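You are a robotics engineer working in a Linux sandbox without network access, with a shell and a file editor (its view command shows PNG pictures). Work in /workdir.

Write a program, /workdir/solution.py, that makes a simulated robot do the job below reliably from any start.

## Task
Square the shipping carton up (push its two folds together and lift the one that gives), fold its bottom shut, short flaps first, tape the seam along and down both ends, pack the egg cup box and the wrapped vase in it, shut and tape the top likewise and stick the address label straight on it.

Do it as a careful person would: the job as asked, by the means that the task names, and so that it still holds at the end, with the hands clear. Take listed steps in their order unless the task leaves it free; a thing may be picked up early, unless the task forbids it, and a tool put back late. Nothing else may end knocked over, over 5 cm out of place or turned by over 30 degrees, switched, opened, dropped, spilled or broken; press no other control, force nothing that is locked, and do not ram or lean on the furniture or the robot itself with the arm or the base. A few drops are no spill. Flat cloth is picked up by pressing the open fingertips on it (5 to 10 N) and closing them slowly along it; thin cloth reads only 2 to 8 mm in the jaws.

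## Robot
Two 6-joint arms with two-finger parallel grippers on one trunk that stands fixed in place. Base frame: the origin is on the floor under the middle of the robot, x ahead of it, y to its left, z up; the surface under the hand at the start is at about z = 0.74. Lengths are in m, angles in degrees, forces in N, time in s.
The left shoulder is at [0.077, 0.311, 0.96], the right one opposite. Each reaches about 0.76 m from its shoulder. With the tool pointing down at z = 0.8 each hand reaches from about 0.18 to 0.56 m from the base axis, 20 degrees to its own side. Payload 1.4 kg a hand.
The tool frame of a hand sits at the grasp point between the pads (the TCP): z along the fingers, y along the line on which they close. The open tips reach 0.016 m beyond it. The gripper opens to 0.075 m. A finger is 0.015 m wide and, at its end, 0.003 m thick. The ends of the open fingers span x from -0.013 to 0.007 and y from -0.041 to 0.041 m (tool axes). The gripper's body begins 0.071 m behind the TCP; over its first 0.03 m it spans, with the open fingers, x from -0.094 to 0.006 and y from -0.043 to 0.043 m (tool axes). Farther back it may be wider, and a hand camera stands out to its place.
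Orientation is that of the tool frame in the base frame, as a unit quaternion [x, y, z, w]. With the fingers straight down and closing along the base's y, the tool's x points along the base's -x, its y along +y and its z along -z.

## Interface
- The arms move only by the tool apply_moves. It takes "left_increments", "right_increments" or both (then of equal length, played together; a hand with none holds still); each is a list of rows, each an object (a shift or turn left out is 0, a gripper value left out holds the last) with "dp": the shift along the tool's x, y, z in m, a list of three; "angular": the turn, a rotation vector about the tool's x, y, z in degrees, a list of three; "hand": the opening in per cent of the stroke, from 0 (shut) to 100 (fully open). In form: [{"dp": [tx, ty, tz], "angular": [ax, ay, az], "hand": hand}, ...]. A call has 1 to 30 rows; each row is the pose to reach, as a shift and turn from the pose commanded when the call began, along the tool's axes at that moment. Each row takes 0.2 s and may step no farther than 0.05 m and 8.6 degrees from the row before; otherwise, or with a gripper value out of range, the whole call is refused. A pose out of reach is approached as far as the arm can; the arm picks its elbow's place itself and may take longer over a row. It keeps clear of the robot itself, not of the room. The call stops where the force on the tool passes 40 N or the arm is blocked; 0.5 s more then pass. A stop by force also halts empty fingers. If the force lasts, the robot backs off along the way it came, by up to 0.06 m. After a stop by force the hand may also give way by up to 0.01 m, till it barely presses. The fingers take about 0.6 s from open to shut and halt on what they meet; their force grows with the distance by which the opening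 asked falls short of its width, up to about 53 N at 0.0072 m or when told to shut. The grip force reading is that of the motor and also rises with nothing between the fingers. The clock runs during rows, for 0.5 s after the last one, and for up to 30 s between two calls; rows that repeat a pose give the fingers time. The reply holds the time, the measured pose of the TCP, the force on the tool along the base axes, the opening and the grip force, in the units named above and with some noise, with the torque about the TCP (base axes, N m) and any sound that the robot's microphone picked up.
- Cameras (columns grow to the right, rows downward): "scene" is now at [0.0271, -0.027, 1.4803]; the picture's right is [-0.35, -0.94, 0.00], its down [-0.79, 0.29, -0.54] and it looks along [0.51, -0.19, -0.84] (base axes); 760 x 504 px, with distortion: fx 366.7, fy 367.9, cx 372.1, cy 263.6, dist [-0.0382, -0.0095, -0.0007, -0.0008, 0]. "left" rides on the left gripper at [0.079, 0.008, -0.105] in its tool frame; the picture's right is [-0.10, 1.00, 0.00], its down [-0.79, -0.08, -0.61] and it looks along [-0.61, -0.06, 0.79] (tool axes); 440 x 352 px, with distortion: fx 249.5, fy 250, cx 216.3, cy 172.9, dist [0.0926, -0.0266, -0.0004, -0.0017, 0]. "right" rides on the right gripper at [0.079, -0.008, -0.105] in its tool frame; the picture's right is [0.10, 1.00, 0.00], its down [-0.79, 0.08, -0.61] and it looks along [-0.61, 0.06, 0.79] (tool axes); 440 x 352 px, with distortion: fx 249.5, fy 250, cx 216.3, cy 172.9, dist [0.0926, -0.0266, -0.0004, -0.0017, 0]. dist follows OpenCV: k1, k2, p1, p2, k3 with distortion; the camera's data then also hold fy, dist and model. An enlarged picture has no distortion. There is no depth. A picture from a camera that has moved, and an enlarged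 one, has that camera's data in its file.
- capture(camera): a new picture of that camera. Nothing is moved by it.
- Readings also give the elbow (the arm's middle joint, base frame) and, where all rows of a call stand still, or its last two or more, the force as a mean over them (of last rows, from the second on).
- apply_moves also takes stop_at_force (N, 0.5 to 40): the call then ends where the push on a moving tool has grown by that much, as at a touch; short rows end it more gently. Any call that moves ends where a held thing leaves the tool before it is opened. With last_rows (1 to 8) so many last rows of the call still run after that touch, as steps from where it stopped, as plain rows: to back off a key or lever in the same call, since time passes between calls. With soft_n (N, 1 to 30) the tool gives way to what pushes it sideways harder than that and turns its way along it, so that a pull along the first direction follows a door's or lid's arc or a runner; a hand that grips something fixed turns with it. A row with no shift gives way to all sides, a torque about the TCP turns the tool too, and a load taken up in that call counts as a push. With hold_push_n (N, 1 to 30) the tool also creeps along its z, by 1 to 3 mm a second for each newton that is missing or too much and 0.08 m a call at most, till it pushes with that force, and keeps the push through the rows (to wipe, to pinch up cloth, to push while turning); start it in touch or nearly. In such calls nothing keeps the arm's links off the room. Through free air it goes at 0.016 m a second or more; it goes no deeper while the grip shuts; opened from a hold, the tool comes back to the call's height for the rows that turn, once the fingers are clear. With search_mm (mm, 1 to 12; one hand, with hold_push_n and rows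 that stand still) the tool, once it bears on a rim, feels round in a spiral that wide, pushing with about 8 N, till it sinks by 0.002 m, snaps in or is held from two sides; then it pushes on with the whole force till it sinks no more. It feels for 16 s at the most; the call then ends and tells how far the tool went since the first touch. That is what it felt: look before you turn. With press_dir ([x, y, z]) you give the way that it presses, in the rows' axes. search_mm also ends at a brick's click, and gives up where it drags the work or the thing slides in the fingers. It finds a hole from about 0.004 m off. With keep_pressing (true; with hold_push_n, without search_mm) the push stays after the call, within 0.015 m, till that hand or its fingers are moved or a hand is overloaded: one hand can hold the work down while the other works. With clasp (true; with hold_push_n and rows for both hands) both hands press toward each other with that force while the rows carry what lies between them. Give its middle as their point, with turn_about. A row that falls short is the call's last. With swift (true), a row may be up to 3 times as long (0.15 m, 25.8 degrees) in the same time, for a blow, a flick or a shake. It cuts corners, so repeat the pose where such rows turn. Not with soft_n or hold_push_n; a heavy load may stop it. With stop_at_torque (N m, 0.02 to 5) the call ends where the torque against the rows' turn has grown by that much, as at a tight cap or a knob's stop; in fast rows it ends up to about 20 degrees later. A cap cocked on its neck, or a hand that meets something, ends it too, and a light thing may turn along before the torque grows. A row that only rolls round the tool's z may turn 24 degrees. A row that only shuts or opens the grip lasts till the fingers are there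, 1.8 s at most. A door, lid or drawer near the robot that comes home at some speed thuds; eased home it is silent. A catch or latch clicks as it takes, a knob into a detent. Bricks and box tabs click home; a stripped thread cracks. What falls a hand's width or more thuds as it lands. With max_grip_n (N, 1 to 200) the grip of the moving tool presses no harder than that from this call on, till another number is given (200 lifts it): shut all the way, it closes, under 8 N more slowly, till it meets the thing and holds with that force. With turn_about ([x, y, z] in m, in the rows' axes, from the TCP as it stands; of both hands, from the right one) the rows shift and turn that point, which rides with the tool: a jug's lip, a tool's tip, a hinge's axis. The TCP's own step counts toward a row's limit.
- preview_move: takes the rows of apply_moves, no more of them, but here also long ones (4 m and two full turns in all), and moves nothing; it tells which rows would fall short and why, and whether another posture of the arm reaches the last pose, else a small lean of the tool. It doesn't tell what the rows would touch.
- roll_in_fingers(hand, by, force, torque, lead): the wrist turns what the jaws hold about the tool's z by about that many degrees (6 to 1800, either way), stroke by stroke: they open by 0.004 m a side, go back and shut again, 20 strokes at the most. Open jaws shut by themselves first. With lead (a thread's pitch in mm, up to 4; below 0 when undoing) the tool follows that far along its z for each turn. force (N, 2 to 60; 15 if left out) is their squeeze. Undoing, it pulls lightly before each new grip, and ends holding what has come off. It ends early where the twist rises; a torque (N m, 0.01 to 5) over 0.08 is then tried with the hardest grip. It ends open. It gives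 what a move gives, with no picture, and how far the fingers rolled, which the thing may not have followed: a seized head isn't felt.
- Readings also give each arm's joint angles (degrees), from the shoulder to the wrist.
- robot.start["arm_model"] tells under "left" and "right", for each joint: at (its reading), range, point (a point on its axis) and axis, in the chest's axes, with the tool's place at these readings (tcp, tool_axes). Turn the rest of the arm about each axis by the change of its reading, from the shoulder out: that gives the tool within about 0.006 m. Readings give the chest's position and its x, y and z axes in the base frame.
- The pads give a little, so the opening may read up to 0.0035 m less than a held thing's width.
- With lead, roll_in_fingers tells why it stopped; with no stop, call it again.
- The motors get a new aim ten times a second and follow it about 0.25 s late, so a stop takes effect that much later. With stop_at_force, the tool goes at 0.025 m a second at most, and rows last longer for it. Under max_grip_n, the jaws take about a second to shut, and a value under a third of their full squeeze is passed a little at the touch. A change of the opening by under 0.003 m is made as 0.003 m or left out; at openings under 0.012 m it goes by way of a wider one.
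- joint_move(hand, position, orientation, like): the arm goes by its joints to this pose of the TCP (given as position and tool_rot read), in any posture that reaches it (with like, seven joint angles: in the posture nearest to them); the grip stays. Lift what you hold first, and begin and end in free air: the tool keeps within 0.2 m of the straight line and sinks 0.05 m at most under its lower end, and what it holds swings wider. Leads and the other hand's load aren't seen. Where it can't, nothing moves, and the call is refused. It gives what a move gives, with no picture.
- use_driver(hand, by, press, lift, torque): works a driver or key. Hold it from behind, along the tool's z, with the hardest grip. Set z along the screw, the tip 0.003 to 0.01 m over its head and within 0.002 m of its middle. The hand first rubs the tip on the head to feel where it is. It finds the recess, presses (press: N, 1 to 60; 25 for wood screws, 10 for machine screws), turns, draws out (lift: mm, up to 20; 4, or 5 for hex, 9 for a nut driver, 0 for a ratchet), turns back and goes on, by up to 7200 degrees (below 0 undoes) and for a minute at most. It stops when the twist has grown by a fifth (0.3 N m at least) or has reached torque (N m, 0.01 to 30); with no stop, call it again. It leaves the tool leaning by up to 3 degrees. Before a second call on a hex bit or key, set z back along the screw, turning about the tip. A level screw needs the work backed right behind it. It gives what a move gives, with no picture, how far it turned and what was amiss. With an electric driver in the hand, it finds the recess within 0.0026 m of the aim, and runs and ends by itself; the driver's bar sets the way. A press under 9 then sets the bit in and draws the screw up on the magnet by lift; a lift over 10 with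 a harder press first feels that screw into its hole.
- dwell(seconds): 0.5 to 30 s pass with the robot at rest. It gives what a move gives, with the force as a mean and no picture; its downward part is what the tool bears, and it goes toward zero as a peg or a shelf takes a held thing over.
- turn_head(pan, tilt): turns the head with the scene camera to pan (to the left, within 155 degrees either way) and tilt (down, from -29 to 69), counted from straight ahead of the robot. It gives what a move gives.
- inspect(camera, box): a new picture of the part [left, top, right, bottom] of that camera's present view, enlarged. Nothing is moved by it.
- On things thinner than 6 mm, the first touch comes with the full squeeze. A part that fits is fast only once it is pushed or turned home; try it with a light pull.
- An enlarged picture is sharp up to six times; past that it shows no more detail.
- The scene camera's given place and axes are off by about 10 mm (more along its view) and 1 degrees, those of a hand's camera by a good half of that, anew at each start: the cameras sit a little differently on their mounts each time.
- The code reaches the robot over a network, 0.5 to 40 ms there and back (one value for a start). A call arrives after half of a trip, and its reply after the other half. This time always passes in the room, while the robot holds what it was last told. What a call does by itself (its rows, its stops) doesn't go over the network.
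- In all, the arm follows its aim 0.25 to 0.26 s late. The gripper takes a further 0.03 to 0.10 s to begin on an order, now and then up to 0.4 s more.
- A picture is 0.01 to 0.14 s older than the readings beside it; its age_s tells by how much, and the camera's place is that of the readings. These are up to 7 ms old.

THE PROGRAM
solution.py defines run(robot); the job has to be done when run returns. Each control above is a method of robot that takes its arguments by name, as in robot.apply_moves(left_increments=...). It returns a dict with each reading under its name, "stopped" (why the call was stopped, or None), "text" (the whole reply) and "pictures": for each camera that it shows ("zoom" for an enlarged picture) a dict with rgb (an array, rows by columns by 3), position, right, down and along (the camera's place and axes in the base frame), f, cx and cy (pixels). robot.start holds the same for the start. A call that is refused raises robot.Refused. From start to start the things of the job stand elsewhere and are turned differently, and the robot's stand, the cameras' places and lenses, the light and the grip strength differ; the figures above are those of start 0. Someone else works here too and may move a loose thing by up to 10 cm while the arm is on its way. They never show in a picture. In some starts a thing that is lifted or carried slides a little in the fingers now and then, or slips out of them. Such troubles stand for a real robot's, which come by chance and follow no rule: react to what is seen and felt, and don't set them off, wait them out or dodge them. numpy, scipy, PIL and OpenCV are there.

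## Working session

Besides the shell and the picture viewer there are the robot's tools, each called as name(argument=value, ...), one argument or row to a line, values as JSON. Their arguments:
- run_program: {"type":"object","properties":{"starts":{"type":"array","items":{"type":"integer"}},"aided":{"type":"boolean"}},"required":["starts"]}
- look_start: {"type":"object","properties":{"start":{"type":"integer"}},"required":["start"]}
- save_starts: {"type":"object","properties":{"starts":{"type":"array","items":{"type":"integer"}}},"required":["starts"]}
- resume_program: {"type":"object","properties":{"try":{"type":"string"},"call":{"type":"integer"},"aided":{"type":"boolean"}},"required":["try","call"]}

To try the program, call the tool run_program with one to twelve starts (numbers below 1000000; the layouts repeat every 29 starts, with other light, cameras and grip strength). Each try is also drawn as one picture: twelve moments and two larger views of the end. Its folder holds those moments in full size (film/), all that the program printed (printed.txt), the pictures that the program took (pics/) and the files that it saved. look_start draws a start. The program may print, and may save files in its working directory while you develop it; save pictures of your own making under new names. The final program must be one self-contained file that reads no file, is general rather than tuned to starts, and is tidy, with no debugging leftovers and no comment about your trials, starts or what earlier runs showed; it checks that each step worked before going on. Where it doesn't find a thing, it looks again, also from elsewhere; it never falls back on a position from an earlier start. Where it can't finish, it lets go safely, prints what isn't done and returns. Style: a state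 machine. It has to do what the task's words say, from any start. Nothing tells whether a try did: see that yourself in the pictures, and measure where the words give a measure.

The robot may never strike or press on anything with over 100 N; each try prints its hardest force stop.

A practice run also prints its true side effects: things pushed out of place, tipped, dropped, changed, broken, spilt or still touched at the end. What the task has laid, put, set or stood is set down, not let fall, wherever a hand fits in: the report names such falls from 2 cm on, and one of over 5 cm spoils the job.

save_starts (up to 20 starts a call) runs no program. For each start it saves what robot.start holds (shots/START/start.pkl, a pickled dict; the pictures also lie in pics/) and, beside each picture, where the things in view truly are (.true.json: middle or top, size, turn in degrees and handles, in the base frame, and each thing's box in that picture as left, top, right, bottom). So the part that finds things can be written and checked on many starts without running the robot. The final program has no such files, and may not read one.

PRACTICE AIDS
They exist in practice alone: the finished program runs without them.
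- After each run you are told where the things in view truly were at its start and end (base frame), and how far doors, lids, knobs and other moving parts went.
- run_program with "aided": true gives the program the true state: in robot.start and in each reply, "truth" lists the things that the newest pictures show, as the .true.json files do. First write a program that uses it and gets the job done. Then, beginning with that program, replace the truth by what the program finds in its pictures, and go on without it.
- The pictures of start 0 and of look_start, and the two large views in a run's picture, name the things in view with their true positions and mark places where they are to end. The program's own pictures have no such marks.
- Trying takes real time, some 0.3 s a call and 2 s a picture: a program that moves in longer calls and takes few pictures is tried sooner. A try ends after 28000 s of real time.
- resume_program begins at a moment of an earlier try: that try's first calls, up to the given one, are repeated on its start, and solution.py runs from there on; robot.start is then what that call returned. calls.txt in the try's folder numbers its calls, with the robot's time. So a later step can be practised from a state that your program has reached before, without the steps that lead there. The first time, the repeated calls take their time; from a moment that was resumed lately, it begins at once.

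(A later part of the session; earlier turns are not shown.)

```bash
cd /workdir; cat dev/src/10_geometry.py dev/src/20_arm.py dev/src/30_rig.py
```

```text
"""Square up, tape, pack and label a shipping carton with two arms.

The file holds, in this order: geometry, a model of the soft arms, the layer that moves them,
vision (shapes fitted to colour outlines), the handling skills and the state machine of the job.
Lengths are in metres, angles in degrees, forces in newtons, all in the robot's base frame.
"""
import collections
import contextlib
import enum
import itertools
import re

import cv2
import numpy as np
from scipy.optimize import least_squares, minimize
from scipy.spatial.transform import Rotation

X, Y, Z = np.eye(3)
TABLE = 0.74


class Trouble(Exception):
    """A step did not go as planned."""


class GunMoved(Trouble):
    """The tape gun is no longer where it was seen, though the robot has not touched it."""


# ------------------------------------------------------------------------------------ geometry

def sin(angle):
    return np.sin(np.radians(angle))


def cos(angle):
    return np.cos(np.radians(angle))


def atan2(y, x):
    return np.degrees(np.arctan2(y, x))


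def wrap(angle, period=360):
    return (angle + period / 2) % period - period / 2


def norm(vector):
    return float(np.linalg.norm(vector))


def unit(vector):
    return np.asarray(vector, float) / norm(vector)


def heading(yaw):
    """The level unit vector at this yaw."""
    return np.array([cos(yaw), sin(yaw), 0.0])


def yaw_of(vector):
    return atan2(vector[1], vector[0])


def at_height(point, z):
    return np.array([point[0], point[1], z])


def rot(axis, angle):
    x, y, z = unit(axis)
    cross = np.array([[0, -z, y], [z, 0, -x], [-y, x, 0]])
    return np.eye(3) + sin(angle) * cross + (1 - cos(angle)) * cross @ cross


def rotvec(matrix):
    return Rotation.from_matrix(matrix).as_rotvec(degrees=True)


def turned(vector):
    return Rotation.from_rotvec(vector, degrees=True).as_matrix()


def angle_between(first, second):
    return norm(rotvec(first @ second.T))


def frame(z, x=None, y=None):
    """Axes with this z, and with x or y as near as can be to the one given."""
    z = unit(z)
    if x is None:
        x = np.cross(y, z)
    x = unit(x - z * (z @ x))
    return np.column_stack([x, np.cross(z, x), z])


FORWARD = frame(X, x=-Z)


def aim(yaw, pitch, roll=0):
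    """Tool axes pointing along yaw and down by pitch; without roll the jaws are level."""
    return rot(Z, yaw) @ rot(Y, pitch) @ rot(X, roll) @ FORWARD


# ---------------------------------------------------------------------------------------- arms

TCP = np.zeros(3)
TIP = np.array([0, 0, 0.016])
OPEN = 0.075


class Arm:
    """Kinematics and give of one arm, and what it was last told.

    Joints: base yaw, shoulder, elbow, wrist pitch, wrist yaw, roll.  They are springs with
    friction, so the pose sent leads the pose wanted by the deflection that the wanted push, the
    load and the friction need, plus a bias learnt from the readings.
    """

    UPPER, FORE, FORE_OFFSET, WRIST, TOOL, TOOL_OFFSET, SHOULDER = (
        0.264, 0.245, 0.06, 0.074, 0.1664, 0.044, 0.02)
    STIFFNESS = np.radians([80, 80, 80, 10, 10, 10.0])
    FRICTION = np.array([0.2, 1.0, 0.7, 0.8, 0.75, 0.75])

    def __init__(self, name):
        self.name = name
        self.side = 1 if name == "left" else -1
        self.base = self.read_base = np.array([0.06, 0.3 * self.side, 0.96])
        self.offsets = np.zeros(6)
        inward, outward = 100, 140
        self.low = np.array([-(inward if self.side > 0 else outward), -88, 21, -88, -88, -118.0])
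        self.high = np.array([outward if self.side > 0 else inward, 118, 175, 88, 88, 118.0])
        self.adrift = False
        self.carry()

    def carry(self, weight=0.0, at=TCP, rests=None):
        """Note the weight that the hand carries, and where it rests with it."""
        self.weight, self.weight_at = weight, at
        self.rests = rests or Goal([0.33, 0.36 * self.side, 1.0], aim(-10 * self.side, 55))

    def read(self, reply):
        self.posture = j = reply[f"{self.name}_joint angles"]
        side = self.side
        self.reading = (np.array(reply[f"{self.name}_position"]),
                        np.array([-side * j[0], j[1], j[3], j[4], side * (j[5] - 90), -side * j[6]]))
        self.joints = self.reading[1] + self.offsets
        self.position, self.axes = self.true_pose(self.reading)
        self.width = reply[f"{self.name}_width"]

    def read_pose(self, q):
        """The tool's pose as the robot reckons it from these joint readings."""
        position, axes = self.pose_at(q)
        return position - self.base + self.read_base, axes

    def true_pose(self, reading):
        position, q = reading
        true_position, axes = self.pose_at(q + self.offsets)
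        return position + true_position - self.read_pose(q)[0], axes

    def calibrate(self, offsets, error):
        """Set how far the joints are off their readings, and the TCP when it points down."""
        q = np.array([-8 * self.side, 30, 85, 65, 0, 0])
        self.offsets = offsets
        self.base = self.read_base + error + self.pose_at(q)[0] - self.pose_at(q + offsets)[0]

    def stay(self):
        """Want the pose that the tool has, and no push."""
        self.wanted = self.pose_at(self.joints)
        self.wrench, self.drag, self.bias = np.zeros((3, 6))
        self.joints_before, self.leaves_from, self.short_move = self.joints, None, False

    def increments(self, rows):
        """Rows of joint angles and openings in the form that the robot takes."""
        position, axes = self.read_pose(self.sent)
        steps = []
        for q, width in rows:
            pose = self.read_pose(q)
            steps.append({"dp": (axes.T @ (pose[0] - position)).tolist(),
                          "angular": rotvec(axes.T @ pose[1]).tolist()})
            if width is not None:
                steps[-1]["hand"] = float(np.clip(100 * width / OPEN, 0, 100))
        return steps

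    def relax(self):
        """Forget the bias that was learnt in touch with something."""
        self.bias = np.zeros(6)

    def at(self, point):
        """Where a point of the tool is."""
        return self.position + self.axes @ point

    def aimed(self, point=TCP):
        """Where a point of the tool is wanted."""
        return self.wanted[0] + self.wanted[1] @ point

    def lag(self, point=TCP):
        return self.aimed(point) - self.at(point)

    def chain(self, q):
        """The tool's pose, a point on each joint's axis, and these axes."""
        axes = rot(Z, q[0])
        across, shoulder = axes[:, 1], self.base + self.SHOULDER * axes[:, 0]
        axes = axes @ rot(Y, q[1])
        elbow = shoulder + self.UPPER * axes[:, 2]
        axes = axes @ rot(Y, q[2] - 90)
        wrist = elbow + axes @ [self.FORE, 0, self.FORE_OFFSET]
        axes = axes @ rot(Y, q[3])
        hand, up = wrist + self.WRIST * axes[:, 0], axes[:, 2]
        axes = axes @ rot(Z, q[4]) @ rot(X, q[5])
        pose = hand + axes @ [self.TOOL, 0, -self.TOOL_OFFSET], axes @ FORWARD
        return (pose, np.array([self.base, shoulder, elbow, wrist, hand, hand]),
                np.array([Z, across, across, across, up, axes[:, 0]]))

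    def pose_at(self, q):
        return self.chain(q)[0]

    def solve(self, position, axes):
        """The joint angles of a tool pose, or None beyond the arm's length."""
        hand = position - self.TOOL * axes[:, 2] - self.TOOL_OFFSET * axes[:, 0] - self.base
        base_yaw = yaw_of(hand)
        _, y, z = (rot(Z, -base_yaw) @ axes).T
        wrist_yaw = atan2(z[1], np.hypot(z[0], z[2]))
        pitch = wrap(atan2(-z[2], z[0]) - 60) + 60
        y = rot(Z, -wrist_yaw) @ rot(Y, -pitch) @ y
        out = norm(hand[:2]) - self.SHOULDER - self.WRIST * cos(pitch)
        up = hand[2] + self.WRIST * sin(pitch)
        fore = np.hypot(self.FORE, self.FORE_OFFSET)
        bend = (out ** 2 + up ** 2 - self.UPPER ** 2 - fore ** 2) / (2 * self.UPPER * fore)
        if abs(bend) > 1:
            return None
        bend = np.degrees(np.arccos(bend))
        shoulder = atan2(out, up) - atan2(fore * sin(bend), self.UPPER + fore * cos(bend))
        elbow = bend + atan2(self.FORE_OFFSET, self.FORE)
        return np.array([base_yaw, shoulder, elbow, pitch + 90 - shoulder - elbow, wrist_yaw,
                         atan2(y[2], y[1])])

    def joints_for(self, position, axes):
        q = self.solve(position, axes)
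        if q is None:
            raise Trouble(f"the {self.name} hand cannot reach {np.round(position, 2)}")
        return q

    def room(self, point, axes, at=TCP):
        """How far the joints are from their limits and the trunk with this tool point there."""
        q = self.solve(point - axes @ at, axes)
        if q is None:
            return -90
        q = q - self.offsets
        return min((q - self.low).min(), (self.high - q).min(), q[2] - 26,
                   max(69 + self.side * q[0], 35 - q[1]))

    def first_in_reach(self, goals, room=5):
        for goal in goals:
            if self.room(goal.point, goal.axes, goal.at) >= room:
                return goal
        raise Trouble(f"the {self.name} hand cannot reach {np.round(goal.point, 2)}")

    def torques(self, q, wrench):
        (position, _), points, axes = self.chain(q)
        return np.cross(axes, position - points) @ wrench[:3] + axes @ wrench[3:]

    def deflection(self, q, wrench):
        """How far the joints give under the load and under this push of the tool."""
        lift = self.weight * Z
        load = np.r_[lift, np.cross(self.pose_at(q)[1] @ self.weight_at, lift)]
        return self.torques(q, wrench + load) / self.STIFFNESS

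    def learn(self, bearing=False, gain=0.8):
        """Split what the joints trail into friction and bias.

        While the tool is bearing on something, nothing is learnt along its push.
        """
        q = self.joints
        lag = self.sent + self.offsets - q - self.deflection(q, self.wrench)
        step = q - self.joints_before
        if not self.short_move:
            step = np.where(np.abs(self.drag) > 0.99, self.drag, 0)
        moving = gain * (lag - self.FRICTION * np.sign(step) - self.bias)
        stuck = np.clip(self.bias, lag - self.FRICTION, lag + self.FRICTION) - self.bias
        change = np.where(np.abs(step) > 0.3, moving, stuck)
        if bearing and self.wrench.any():
            torques = self.torques(q, self.wrench)
            give = torques / self.STIFFNESS
            along = give * (torques @ change) / (torques @ give)
            change, lag = change - along, lag - along
        self.bias = self.bias + change
        self.drag = np.clip((lag - self.bias) / self.FRICTION, -1, 1)
        self.joints_before, self.leaves_from, self.short_move = q, q, True

    def links(self):
        """The light-coloured links as (end, end, radius)."""
        _, (_, shoulder, elbow, wrist, hand, _), _ = self.chain(self.joints)
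        return [(shoulder, elbow, 0.07), (elbow, wrist, 0.075), (wrist, hand, 0.05)]


class Goal:
    """Where a point of the tool goes, the tool's axes and opening there, and its push.

    Whatever is None stays as it is.
    """

    def __init__(self, point=None, axes=None, width=None, push=(0, 0, 0), at=TCP):
        self.point, self.axes, self.width, self.at = point, axes, width, np.asarray(at, float)
        self.push = None if push is None else np.asarray(push, float)


# -------------------------------------------------------------------------------------- motion

class Rig:
    """Moves both arms along legs; a leg is a dict that gives some arms a Goal each."""

    ROW_TIME, ROWS, ROW_SHIFT, ROW_TURN, ROW_FORCE = 0.2, 30, 0.046, 8, 4
    ASTRAY = 0.075

    def __init__(self, robot):
        self.robot = robot
        self.left, self.right = self.arms = Arm("left"), Arm("right")
        self.sounds = collections.Counter()
        for arm in self.arms:
            arm.read(robot.start)
            arm.sent = arm.reading[1]
            arm.stay()

    def call(self, name, **arguments):
        try:
            reply = getattr(self.robot, name)(**arguments)
        except self.robot.Refused as refusal:
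            raise Trouble(f"{name} was refused: {refusal}") from refusal
        if "left_position" in reply:
            for arm in self.arms:
                arm.read(reply)
        for line in re.findall(r"heard:(.*)", reply.get("text", "")):
            self.sounds.update(re.findall(r"\w+", line))
        return reply

    def heard(self, sound):
        """How often this sound came since the last time of asking."""
        return self.sounds.pop(sound, 0)

    def wait(self, seconds):
        self.call("dwell", seconds=seconds)

    def move(self, *legs, speed=0.15, turn=35, by_joints=False, **options):
        """Play the legs one after the other, in straight lines or by the joints."""
        arms = [arm for arm in self.arms if any(arm in leg for leg in legs)]
        rows = {arm: [] for arm in arms}
        plan = {arm: (arm.wanted, arm.wrench) for arm in arms}
        for leg in legs:
            paths = {arm: Path(arm, *plan[arm], leg.get(arm, Goal(push=None)), by_joints)
                     for arm in arms}
            count = max(path.rows_needed(speed, turn) for path in paths.values())
            for arm, path in paths.items():
                rows[arm] += [path.row(i / count) for i in range(1, count + 1)]
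                plan[arm] = path.end, path.wrenches[1]
        commands = {arm: self._lead(arm, rows[arm]) for arm in arms}
        for arm in arms:
            arm.wanted, arm.wrench = plan[arm]
        self._send(self._spread(commands), options)
        for arm in arms:
            if norm(arm.lag()) > self.ASTRAY:
                raise Trouble(f"the {arm.name} hand is held off its way")

    @staticmethod
    def _lead(arm, rows):
        """The joint angles to send so that the soft joints come to those wanted."""
        last = arm.joints_for(*arm.wanted) if arm.leaves_from is None else arm.leaves_from
        arm.leaves_from, commands = None, []
        for q, wrench, width in rows:
            arm.drag, last = np.clip(arm.drag + (q - last) / 0.4, -1, 1), q
            led = q + arm.deflection(q, wrench) + arm.FRICTION * arm.drag + arm.bias
            commands.append((np.clip(led - arm.offsets, arm.low + 1, arm.high - 1), width))
        return commands

    def _spread(self, commands):
        """The commands with more rows put in where a step is too long."""
        last = {arm: arm.sent for arm in commands}
        spread = {arm: [] for arm in commands}
        for row in zip(*commands.values()):
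            parts = 1
            for arm, (q, _) in zip(commands, row):
                start, end = arm.pose_at(last[arm]), arm.pose_at(q)
                parts = max(parts, int(np.ceil(max(norm(end[0] - start[0]) / self.ROW_SHIFT,
                                                   angle_between(start[1], end[1]) / self.ROW_TURN))))
            for arm, (q, width) in zip(commands, row):
                spread[arm] += [(part, width) for part in np.linspace(last[arm], q, parts + 1)[1:]]
                last[arm] = q
        return spread

    def _send(self, commands, options):
        """Send the commands, so many rows a call.

        Empty fingers that were astride something also count as having lost it; they go on.
        """
        while any(commands.values()):
            increments = {f"{arm.name}_increments": arm.increments(rows[:self.ROWS])
                          for arm, rows in commands.items()}
            for arm, rows in commands.items():
                arm.joints_before, arm.short_move = arm.joints, len(rows) <= 6
                arm.sent = rows[:self.ROWS][-1][0]
            reply = self.call("apply_moves", **increments, **options)
            stopped = reply["stopped"]
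            if not stopped:
                for arm, rows in commands.items():
                    self._check_reached(arm, len(rows[:self.ROWS]), reply["text"])
                commands = {arm: rows[self.ROWS:] for arm, rows in commands.items()}
                continue
            for arm in self.arms:
                arm.sent, arm.adrift = arm.reading[1], True
            lost = re.search(r"row (\d+).*held thing left", stopped)
            if not lost or any(arm.weight for arm in commands):
                for arm in self.arms:
                    arm.stay()
                raise Trouble(f"the move was stopped: {stopped}")
            commands = self._spread({arm: rows[int(lost[1]) - 1:] for arm, rows in commands.items()})

    def _check_reached(self, arm, last_row, text):
        short = re.search(rf"{arm.name} hand out of reach[^:]*:([^(]*)(.*)", text)
        if short and (str(last_row) in re.findall(r"\d+", short[1]) or "other arm" in short[2]):
            arm.sent, arm.adrift = arm.reading[1], True
            self.anchor(arm)
            raise Trouble(f"the {arm.name} arm is in the robot's own way")

    def go(self, arm, *goal, speed=0.15, turn=35, **more):
        """Move one arm in a straight line."""
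        self.move({arm: Goal(*goal, **more)}, speed=speed, turn=turn)

    def fly(self, *legs):
        """Move briskly through free air, by the joints."""
        self.move(*legs, speed=0.22, turn=40, by_joints=True)

    def jaws(self, arm, width, force=200):
        self.move({arm: Goal(width=width, push=None)}, max_grip_n=force)

    def settle(self, *arms, within=0.003):
        """Take up what the arms are still off their goals."""
        for _ in range(3):
            off = [arm for arm in arms
                   if norm(arm.lag()) > within or angle_between(arm.wanted[1], arm.axes) > 1.5]
            if not off:
                return
            for arm in off:
                arm.learn()
            self.move({arm: Goal(push=None) for arm in off})

    def track(self, *legs, tries=1, within=0.005, bearing=False, **pace):
        """Play the legs one call each, learning from each call what the joints trail."""
        for leg in legs:
            for _ in range(tries):
                for arm in leg:
                    arm.learn(bearing)
                self.move(leg, **pace)
                if all(norm(arm.lag(goal.at)) < within for arm, goal in leg.items()):
                    break

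    def relax(self):
        for arm in self.arms:
            arm.relax()

    def rest(self, *arms):
        """Bring these hands (or both) up beside the work."""
        self.relax()
        self.fly({arm: arm.rests for arm in arms or self.arms})
        for arm in arms or self.arms:
            arm.adrift |= norm(arm.lag()) > 0.025
            self.anchor(arm)

    def anchor(self, arm):
        """After a stop, what the arm was last told is known only roughly: tell it anew."""
        if arm.adrift:
            position, axes = arm.read_pose(arm.sent)
            position = position + arm.reading[0] - arm.read_pose(arm.reading[1])[0]
            self.call("joint_move", hand=arm.name, position=position.tolist(), like=list(arm.posture),
                      orientation=Rotation.from_matrix(axes).as_quat().tolist())
            arm.adrift = False

    def aside(self, *arms):
        """Swing these hands (or both) out of the head's view."""
        self.fly({arm: Goal([0.21, 0.56 * arm.side, 1.0], aim(60 * arm.side, 55))
                  for arm in arms or self.arms})

    def ease(self):
        """Stop pushing where the hands are, and note what is no longer between the fingers."""
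        for arm in self.arms:
            arm.stay()
            if arm.width < 0.012:
                arm.carry()
        self.move({arm: Goal() for arm in self.arms})

    def withdraw(self):
        """Let go of what is not being carried, back the hands off and rest them."""
        for arm in self.arms:
            if not arm.weight and arm.width > 0.0008:
                self.jaws(arm, min(arm.width + 0.015, OPEN))
        for back, up in ((0.02, 0.02), (0.02, 0.07), (0.01, 0.08)):
            for arm in self.arms:
                point = arm.aimed() - back * (not arm.weight) * arm.wanted[1][:, 2] + up * Z
                if point[2] < 1.1 and arm.room(point, arm.wanted[1]) > 0:
                    self.go(arm, point, speed=0.08)
        self.rest()


class Path:
    """One arm's part of a leg."""

    def __init__(self, arm, start, wrench, goal, by_joints):
        self.arm, self.start, self.goal, self.by_joints = arm, start, goal, by_joints
        axes = start[1] if goal.axes is None else goal.axes
        begin = start[0] + start[1] @ goal.at
        self.points = begin, begin if goal.point is None else np.asarray(goal.point, float)
        self.end = self.points[1] - axes @ goal.at, axes
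        self.joints = arm.joints_for(*start), arm.joints_for(*self.end)
        self.turn = rotvec(axes @ start[1].T)
        self.wrenches = wrench, (wrench if goal.push is None
                                 else np.r_[goal.push, np.cross(axes @ goal.at, goal.push)])

    def rows_needed(self, speed, turn):
        shift = max(norm(self.end[0] - self.start[0]), norm(self.points[1] - self.points[0]))
        angle = max(norm(self.turn), self.by_joints * np.abs(self.joints[1] - self.joints[0]).max())
        force = np.abs(self.wrenches[1] - self.wrenches[0])[:3].max()
        rows = max(shift / speed / Rig.ROW_TIME, angle / turn / Rig.ROW_TIME, force / Rig.ROW_FORCE)
        return max(1, int(np.ceil(rows - 1e-6)))

    def row(self, part):
        """Joint angles, wrench and opening this far along."""
        def between(ends):
            return ends[0] + (ends[1] - ends[0]) * part

        if self.by_joints:
            q = between(self.joints)
        else:
            axes = turned(self.turn * part) @ self.start[1]
            q = self.arm.joints_for(between(self.points) - axes @ self.goal.at, axes)
        return q, between(self.wrenches), self.goal.width
```

```bash
cd /workdir; cat dev/src/40_vision.py dev/src/45_things.py
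```

```text
# -------------------------------------------------------------------------------------- vision

Colour = collections.namedtuple("Colour", "hue hue_range saturation value")
BROWN = Colour(34, 13, 0.25, 0.1)
PINK = Colour(352, 14, 0.2, 0.5)
MINT = Colour(112, 42, 0.055, 0.6)
RED = Colour(0, 16, 0.4, 0.3)

Fit = collections.namedtuple("Fit", "values fill spill")
Blob = collections.namedtuple("Blob", "centre yaw length width")


def ramp(values):
    return np.clip(values, -1, 1).astype(np.float32)


def disc(radius):
    return cv2.getStructuringElement(cv2.MORPH_ELLIPSE, (2 * int(radius) + 1,) * 2)


def table_grey(rgb):
    """The colour of the bare table in a picture that mostly shows it."""
    pixels = cv2.blur(rgb, (5, 5)).reshape(-1, 3).astype(float)
    high, low = pixels.max(1), pixels.min(1)
    return np.median(pixels[(high - low < 0.2 * high) & (high > 75) & (high < 215)], axis=0)


class Picture:
    """An undistorted picture with the place of its camera, in colours relative to the table's."""

    def __init__(self, shot, grey, arm=None):
        self.shape, self.arm, self.reading = shot["rgb"].shape[:2], arm, arm and arm.reading
        self.lens = np.array([[shot["f"], 0, shot["cx"]], [0, shot["f"], shot["cy"]], [0, 0, 1]])
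        self.given = shot["position"], np.column_stack([shot[name] for name in ("right", "down", "along")])
        self.place(np.zeros(6))
        smooth = cv2.GaussianBlur((shot["rgb"] / grey).astype(np.float32), (0, 0), 0.9)
        self.hue, self.saturation, self.value = cv2.split(cv2.cvtColor(smooth, cv2.COLOR_RGB2HSV))
        self.hidden = np.zeros(self.shape, bool)
        if arm:
            self.hidden = cv2.dilate(((self.black() > 0) & (self.value < 0.45)).astype(np.uint8), disc(2)) > 0

    def place(self, mount):
        """Correct the camera's given pose by its arm's errors and by a shift and turn on its mount."""
        position, axes = self.given
        if self.arm:
            true_position, true_axes = self.arm.true_pose(self.reading)
            turn = true_axes @ self.arm.read_pose(self.reading[1])[1].T
            position, axes = true_position + turn @ (position - self.reading[0]), turn @ axes
        self.position = position + axes @ mount[:3]
        self.matrix = self.lens @ (axes @ turned(mount[3:])).T

    def project(self, points):
        pixels = (np.asarray(points) - self.position) @ self.matrix.T
        return pixels[..., :2] / np.maximum(pixels[..., 2:], 0.02)

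    def on_plane(self, pixels, z):
        rays = np.insert(np.asarray(pixels, float), 2, 1, axis=-1) @ np.linalg.inv(self.matrix).T
        return self.position + rays * (z - self.position[2]) / np.minimum(rays[..., 2:], -1e-3)

    def scale(self, point):
        """Pixels per metre at this point."""
        return self.lens[0, 0] / max((point - self.position) @ self.matrix[2], 0.02)

    def sample(self, image, points):
        pixels = self.project(points).astype(np.float32).reshape(1, -1, 2)
        values = cv2.remap(image, pixels, None, cv2.INTER_LINEAR)
        return values.reshape(np.shape(points)[:-1])

    def outline(self, parts):
        """The mask of a shape made of convex parts, each given by its corners."""
        mask = np.zeros(self.shape, np.uint8)
        for part in parts:
            corners = np.clip(self.project(part) * 16, -2e5, 2e5).round().astype(np.int32)
            cv2.fillConvexPoly(mask, cv2.convexHull(corners), 1, shift=4)
        return mask

    def hide(self, links):
        """Mark what these rods (end, end, radius) stand before."""
        mask = np.zeros(self.shape, np.uint8)
        for start, end, radius in links:
            for point in np.linspace(start, end, 12):
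                if (point - self.position) @ self.matrix[2] > 0.1:
                    cv2.circle(mask, self.project(point).astype(int), int(radius * self.scale(point)), 1, -1)
        self.hidden |= mask > 0

    def borrow(self, matrix, mask):
        """A mask from another picture taken at the same place, as it lies in this one."""
        mapping = self.matrix @ np.linalg.inv(matrix)
        return cv2.warpPerspective(mask.astype(np.uint8), mapping, self.shape[::-1]) > 0

    def coloured(self, colour):
        """From 1 where the colour surely is to -1 where it surely is not; 0 where unseen."""
        off = np.abs(wrap(self.hue - colour.hue))
        score = ramp(np.minimum.reduce([3 - 3 * off / colour.hue_range,
                                        2 * self.saturation / colour.saturation - 2,
                                        5 * self.value / colour.value - 5]))
        score[self.black() > 0] = -0.3
        score[self.hidden] = 0
        return score

    def black(self):
        return ramp(np.minimum((0.62 - self.value) / 0.1, (0.12 - self.saturation * self.value) / 0.04))

    def white(self):
        score = ramp(np.minimum((self.value - 1.24) / 0.1, (0.2 - self.saturation) / 0.08))
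        score[self.hidden] = 0
        return score

    def blobs(self, mask, z):
        """The patches of a mask as rectangles on the level z."""
        outlines, _ = cv2.findContours(mask.astype(np.uint8), cv2.RETR_EXTERNAL, cv2.CHAIN_APPROX_NONE)
        for outline in (outline for outline in outlines if len(outline) > 20):
            points = self.on_plane(outline[:, 0], z)[:, :2].astype(np.float32)
            centre, sides, yaw = cv2.minAreaRect(points)
            yield Blob(at_height(centre, z), yaw + 90 * (sides[1] > sides[0]), max(sides), min(sides))

    def fit(self, score, shape, start, spread, prior=20):
        """The values for which shape(*values) best covers the score map.

        A value that is one spread from its start costs as much as `prior` square millimetres
        of mismatch.  Also tells how well the shape is filled and how much colour lies round it.
        """
        start, spread = np.asarray(start, float), np.asarray(spread, float)
        scale = self.scale(np.vstack(shape(*start)).mean(0)) / 1000

        def cost(steps):
            covered = self.outline(shape(*(start + steps * spread)))
            return prior * steps @ steps - np.vdot(score, covered.astype(np.float32)) / scale ** 2

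        steps = np.zeros(len(start))
        for size in (1.0, -0.4, 0.15):
            simplex = steps + size * np.vstack([np.zeros(len(start)), np.eye(len(start))])
            steps = minimize(cost, steps, method="Nelder-Mead", options={
                "initial_simplex": simplex, "xatol": 0.02, "fatol": 3, "maxfev": 70 * len(start)}).x
        values = start + steps * spread
        inside = self.outline(shape(*values))
        around = cv2.dilate(inside, disc(12 * scale + 2)) > cv2.dilate(inside, disc(3 * scale + 1))
        seen = score != 0
        return Fit(values, *((score[part] > 0).sum() / max((seen & part).sum(), 0.3 * part.sum(), 1)
                             for part in (inside > 0, around)))


def finger_offset(picture, arm):
    """By how many pixels the shut fingertips lie off their read place, or None if not seen."""
    def wedge(margin):
        return [[arm.at([x, y, z]) for z, xs, half in ((0.016 + margin, (-0.0035, 0.003), 0.003),
                                                       (-0.006, (-0.019, 0.004), 0.008))
                 for x in (xs[0] - margin, xs[1] + margin) for y in (-half - margin, half + margin)]]

    finger, surround = picture.outline(wedge(0)), picture.outline(wedge(0.005))
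    behind = picture.outline([[arm.at([x, y, z]) for x in (-0.03, 0.012) for y in (-0.015, 0.015)
                               for z in (-0.006, -0.02)]])
    rim = surround * (1 - finger) * (1 - behind)
    left, top, width, height = cv2.boundingRect(surround)
    if not rim.any():
        return None
    pattern = (finger / finger.sum() - rim / rim.sum())[top:top + height, left:left + width]
    match = cv2.matchTemplate(picture.black(), pattern.astype(np.float32), cv2.TM_CCORR)
    near = cv2.circle(np.zeros(match.shape, np.uint8), (left, top),
                      int((0.02 if picture.arm else 0.05) * picture.scale(arm.at(TIP))), 1, -1)
    _, best, _, place = cv2.minMaxLoc(match, near)
    return np.subtract(place, (left, top)) if best > 1.3 else None


# ------------------------------------------------------------------------ the things of the job

LONG, SHORT, HEIGHT, FLAP, CARD = 0.2, 0.14, 0.106, 0.07, 0.0037


def cuboid(centre, axes, size, chamfer=0.0):
    signs = np.array(list(itertools.product((-1, 1), repeat=3)))
    halves = np.asarray(size) / 2 - chamfer * (1 - np.eye(3))
    return centre + np.vstack([signs * half for half in halves]) @ axes.T


class Placed:
    """Something on the table: a point of it, its yaw and its level axes ex and ey."""

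    def __init__(self, x, y, yaw):
        self.point, self.yaw = np.array([x, y, TABLE]), yaw
        self.ex, self.ey = heading(yaw), heading(yaw + 90)

    def at(self, along=0.0, across=0.0, up=0.0):
        return self.point + along * self.ex + across * self.ey + up * Z

    def toward(self, other, part):
        """The place this part of the way to another one."""
        point = self.point + part * (other.point - self.point)
        return Placed(*point[:2], self.yaw + part * wrap(other.yaw - self.yaw))

    def near(self, other, shift, turn):
        return norm(other.point - self.point) < shift and abs(wrap(other.yaw - self.yaw)) < turn


class Tube(Placed):
    """The carton lying on its front wall, flat or opened by `angle`.

    Its point is the middle of the fold that stays on the table; ex runs over the front wall to
    the other fold and the bottom flaps lie toward -ey.
    """

    def __init__(self, x, y, yaw, angle=2):
        super().__init__(x, y, yaw)
        self.angle = angle
        self.centre = self.at((LONG + SHORT * cos(angle)) / 2)

    def shape(self):
        side = cos(self.angle) * self.ex + sin(self.angle) * Z
        fold, walls, flaps = self.at(up=CARD), [], []
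        for way, length in ((self.ex, LONG), (side, SHORT), (-self.ex, LONG), (-side, SHORT)):
            outer = fold + CARD * np.cross(self.ey, way)
            for part, more, half in ((walls, 0.002, HEIGHT / 2), (flaps, -0.002, HEIGHT / 2 + FLAP)):
                part += [outer + along * way + across * self.ey
                         for along in (-more, length + more) for across in (-half, half)]
            fold = fold + length * way
        return [walls, flaps]


class Box(Placed):
    """The standing carton, with its long walls along ex and its front wall toward -ey.

    `high` is the height of the upper hinges.  The upper flaps (short at -ex and +ex, long at -ey
    and +ey) are folded in by `flaps`, and the short walls are out of square by `skew`.
    """

    ON_FLAPS, ON_BOTTOM = 0.179, 0.110

    def __init__(self, x, y, yaw, high, skew=0.0, flaps=(0, 0, 0, 0)):
        super().__init__(x, y, yaw)
        self.high, self.skew, self.flaps = high, skew, tuple(flaps)

    def changed(self, place=None, flaps=None):
        place = place or self
        return Box(*place.point[:2], place.yaw, self.high, self.skew, flaps or self.flaps)

    def shape(self):
        along, across = (LONG / 2 + 0.002) * self.ex, (SHORT / 2 + 0.002) * heading(self.yaw + 90 + self.skew)
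        parts = [[self.at(up=up) + a * along + b * across
                  for up in (0, self.high) for a in (-1, 1) for b in (-1, 1)]]
        hinges = ((-along, across), (along, across), (-across, along), (across, along))
        for (out, half), angle in zip(hinges, self.flaps):
            way = cos(angle) * Z - sin(angle) * unit(out)
            parts.append([self.at(up=self.high) + out + end * 0.97 * half + r * way
                          for end in (-1, 1) for r in (0, FLAP)])
        return parts


Ware = collections.namedtuple("Ware", "name colour size chamfer")
EGG_BOX = Ware("egg cup box", PINK, (0.1, 0.054, 0.046), 0.0)
VASE = Ware("wrapped vase", MINT, (0.125, 0.046, 0.044), 0.007)


class Item(Placed):
    """One of the wares, lying with its length along ex."""

    def __init__(self, ware, x, y, yaw, floor=0.0):
        super().__init__(x, y, yaw)
        self.ware, self.centre = ware, self.at(up=floor + ware.size[2] / 2)

    def shape(self):
        return [cuboid(self.centre, rot(Z, self.yaw), self.ware.size, self.ware.chamfer)]


class Label(Placed):
    """The address label, its red band toward ex; it bends in three strips."""

    LENGTH, WIDTH, STRIP, ON_FEEDER = 0.114, 0.076, 0.038, 0.075

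    def __init__(self, x, y, yaw, high=ON_FEEDER):
        super().__init__(x, y, yaw)
        self.centre = self.at(up=high)

    def shape(self):
        return [cuboid(self.centre, rot(Z, self.yaw), (self.LENGTH, self.WIDTH, 0))]

    def feeder_corners(self):
        return cuboid(self.at(0.026), rot(Z, self.yaw), (0.118, 0.12, 0))


class HeldLabel:
    """The label between the fingers of a hand that is rolled by `roll`.

    It lies `aside` of them, reaches `deep` into them, is turned by `twist` and droops at each crease.
    """

    DEEP = 0.014

    def __init__(self, roll, aside=0.0, deep=DEEP, twist=0.0, droop=0.0):
        self.roll, self.values, self.face = roll, (aside, deep, twist, droop), np.sign(roll) * Y
        self.twist = rot(self.face, twist)
        self.edge = TIP + self.twist @ (aside * X - deep * Z)
        self.crease = self.edge + Label.STRIP * self.twist[:, 2]

    def shape(self, arm):
        angles = self.values[3] * np.arange(3)[:, None]
        strips = Label.STRIP * (cos(angles) * self.twist[:, 2] - sin(angles) * self.face)
        ends, half = self.edge + np.cumsum([TCP, *strips], axis=0), Label.WIDTH / 2 * self.twist[:, 0]
        return [[arm.at(end + side * half) for end in ends[first:first + 2] for side in (-1, 1)]
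                for first in range(3)]


class Gun(Placed):
    """The tape gun lying on its side; its point is under the roll and its handle runs along ex."""

    RADIUS, MIDDLE, TOP = 0.055, 0.029, 0.054
    ROLLER = np.array([-0.106, 0.061, 0])
    HUB = np.array([0.038 * heading(a) + 0.025 * Z for a in range(0, 360, 20)])
    HANDLE = cuboid(np.array([0.129, 0.026, 0]), np.eye(3), (0.118, 0.02, 0.032), 0.002)

    @classmethod
    def red_parts(cls, origin, axes):
        return [origin + part @ axes.T for part in (cls.HUB, cls.HANDLE)]

    def __init__(self, x, y, yaw):
        super().__init__(x, y, yaw)
        self.centre = self.at(0.035, 0.009)

    def shape(self):
        return self.red_parts(self.at(up=self.MIDDLE), rot(Z, self.yaw))


class HeldGun:
    """The tape gun in the tool's axes: how far out its roll is, how deep it sits, how it has swung."""

    OUT = 0.095

    def __init__(self, out=OUT, deep=0.0, swing=0.0):
        self.values, self.swing = (out, deep, swing), rot(Y, swing)
        self.origin, self.axes = deep * Z + self.swing @ (out, -0.024, 0), self.swing @ np.diag([-1, 1, -1])
        self.roller = self.origin + self.axes @ Gun.ROLLER

    def shape(self, arm):
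        return Gun.red_parts(arm.at(self.origin), arm.axes @ self.axes)
```

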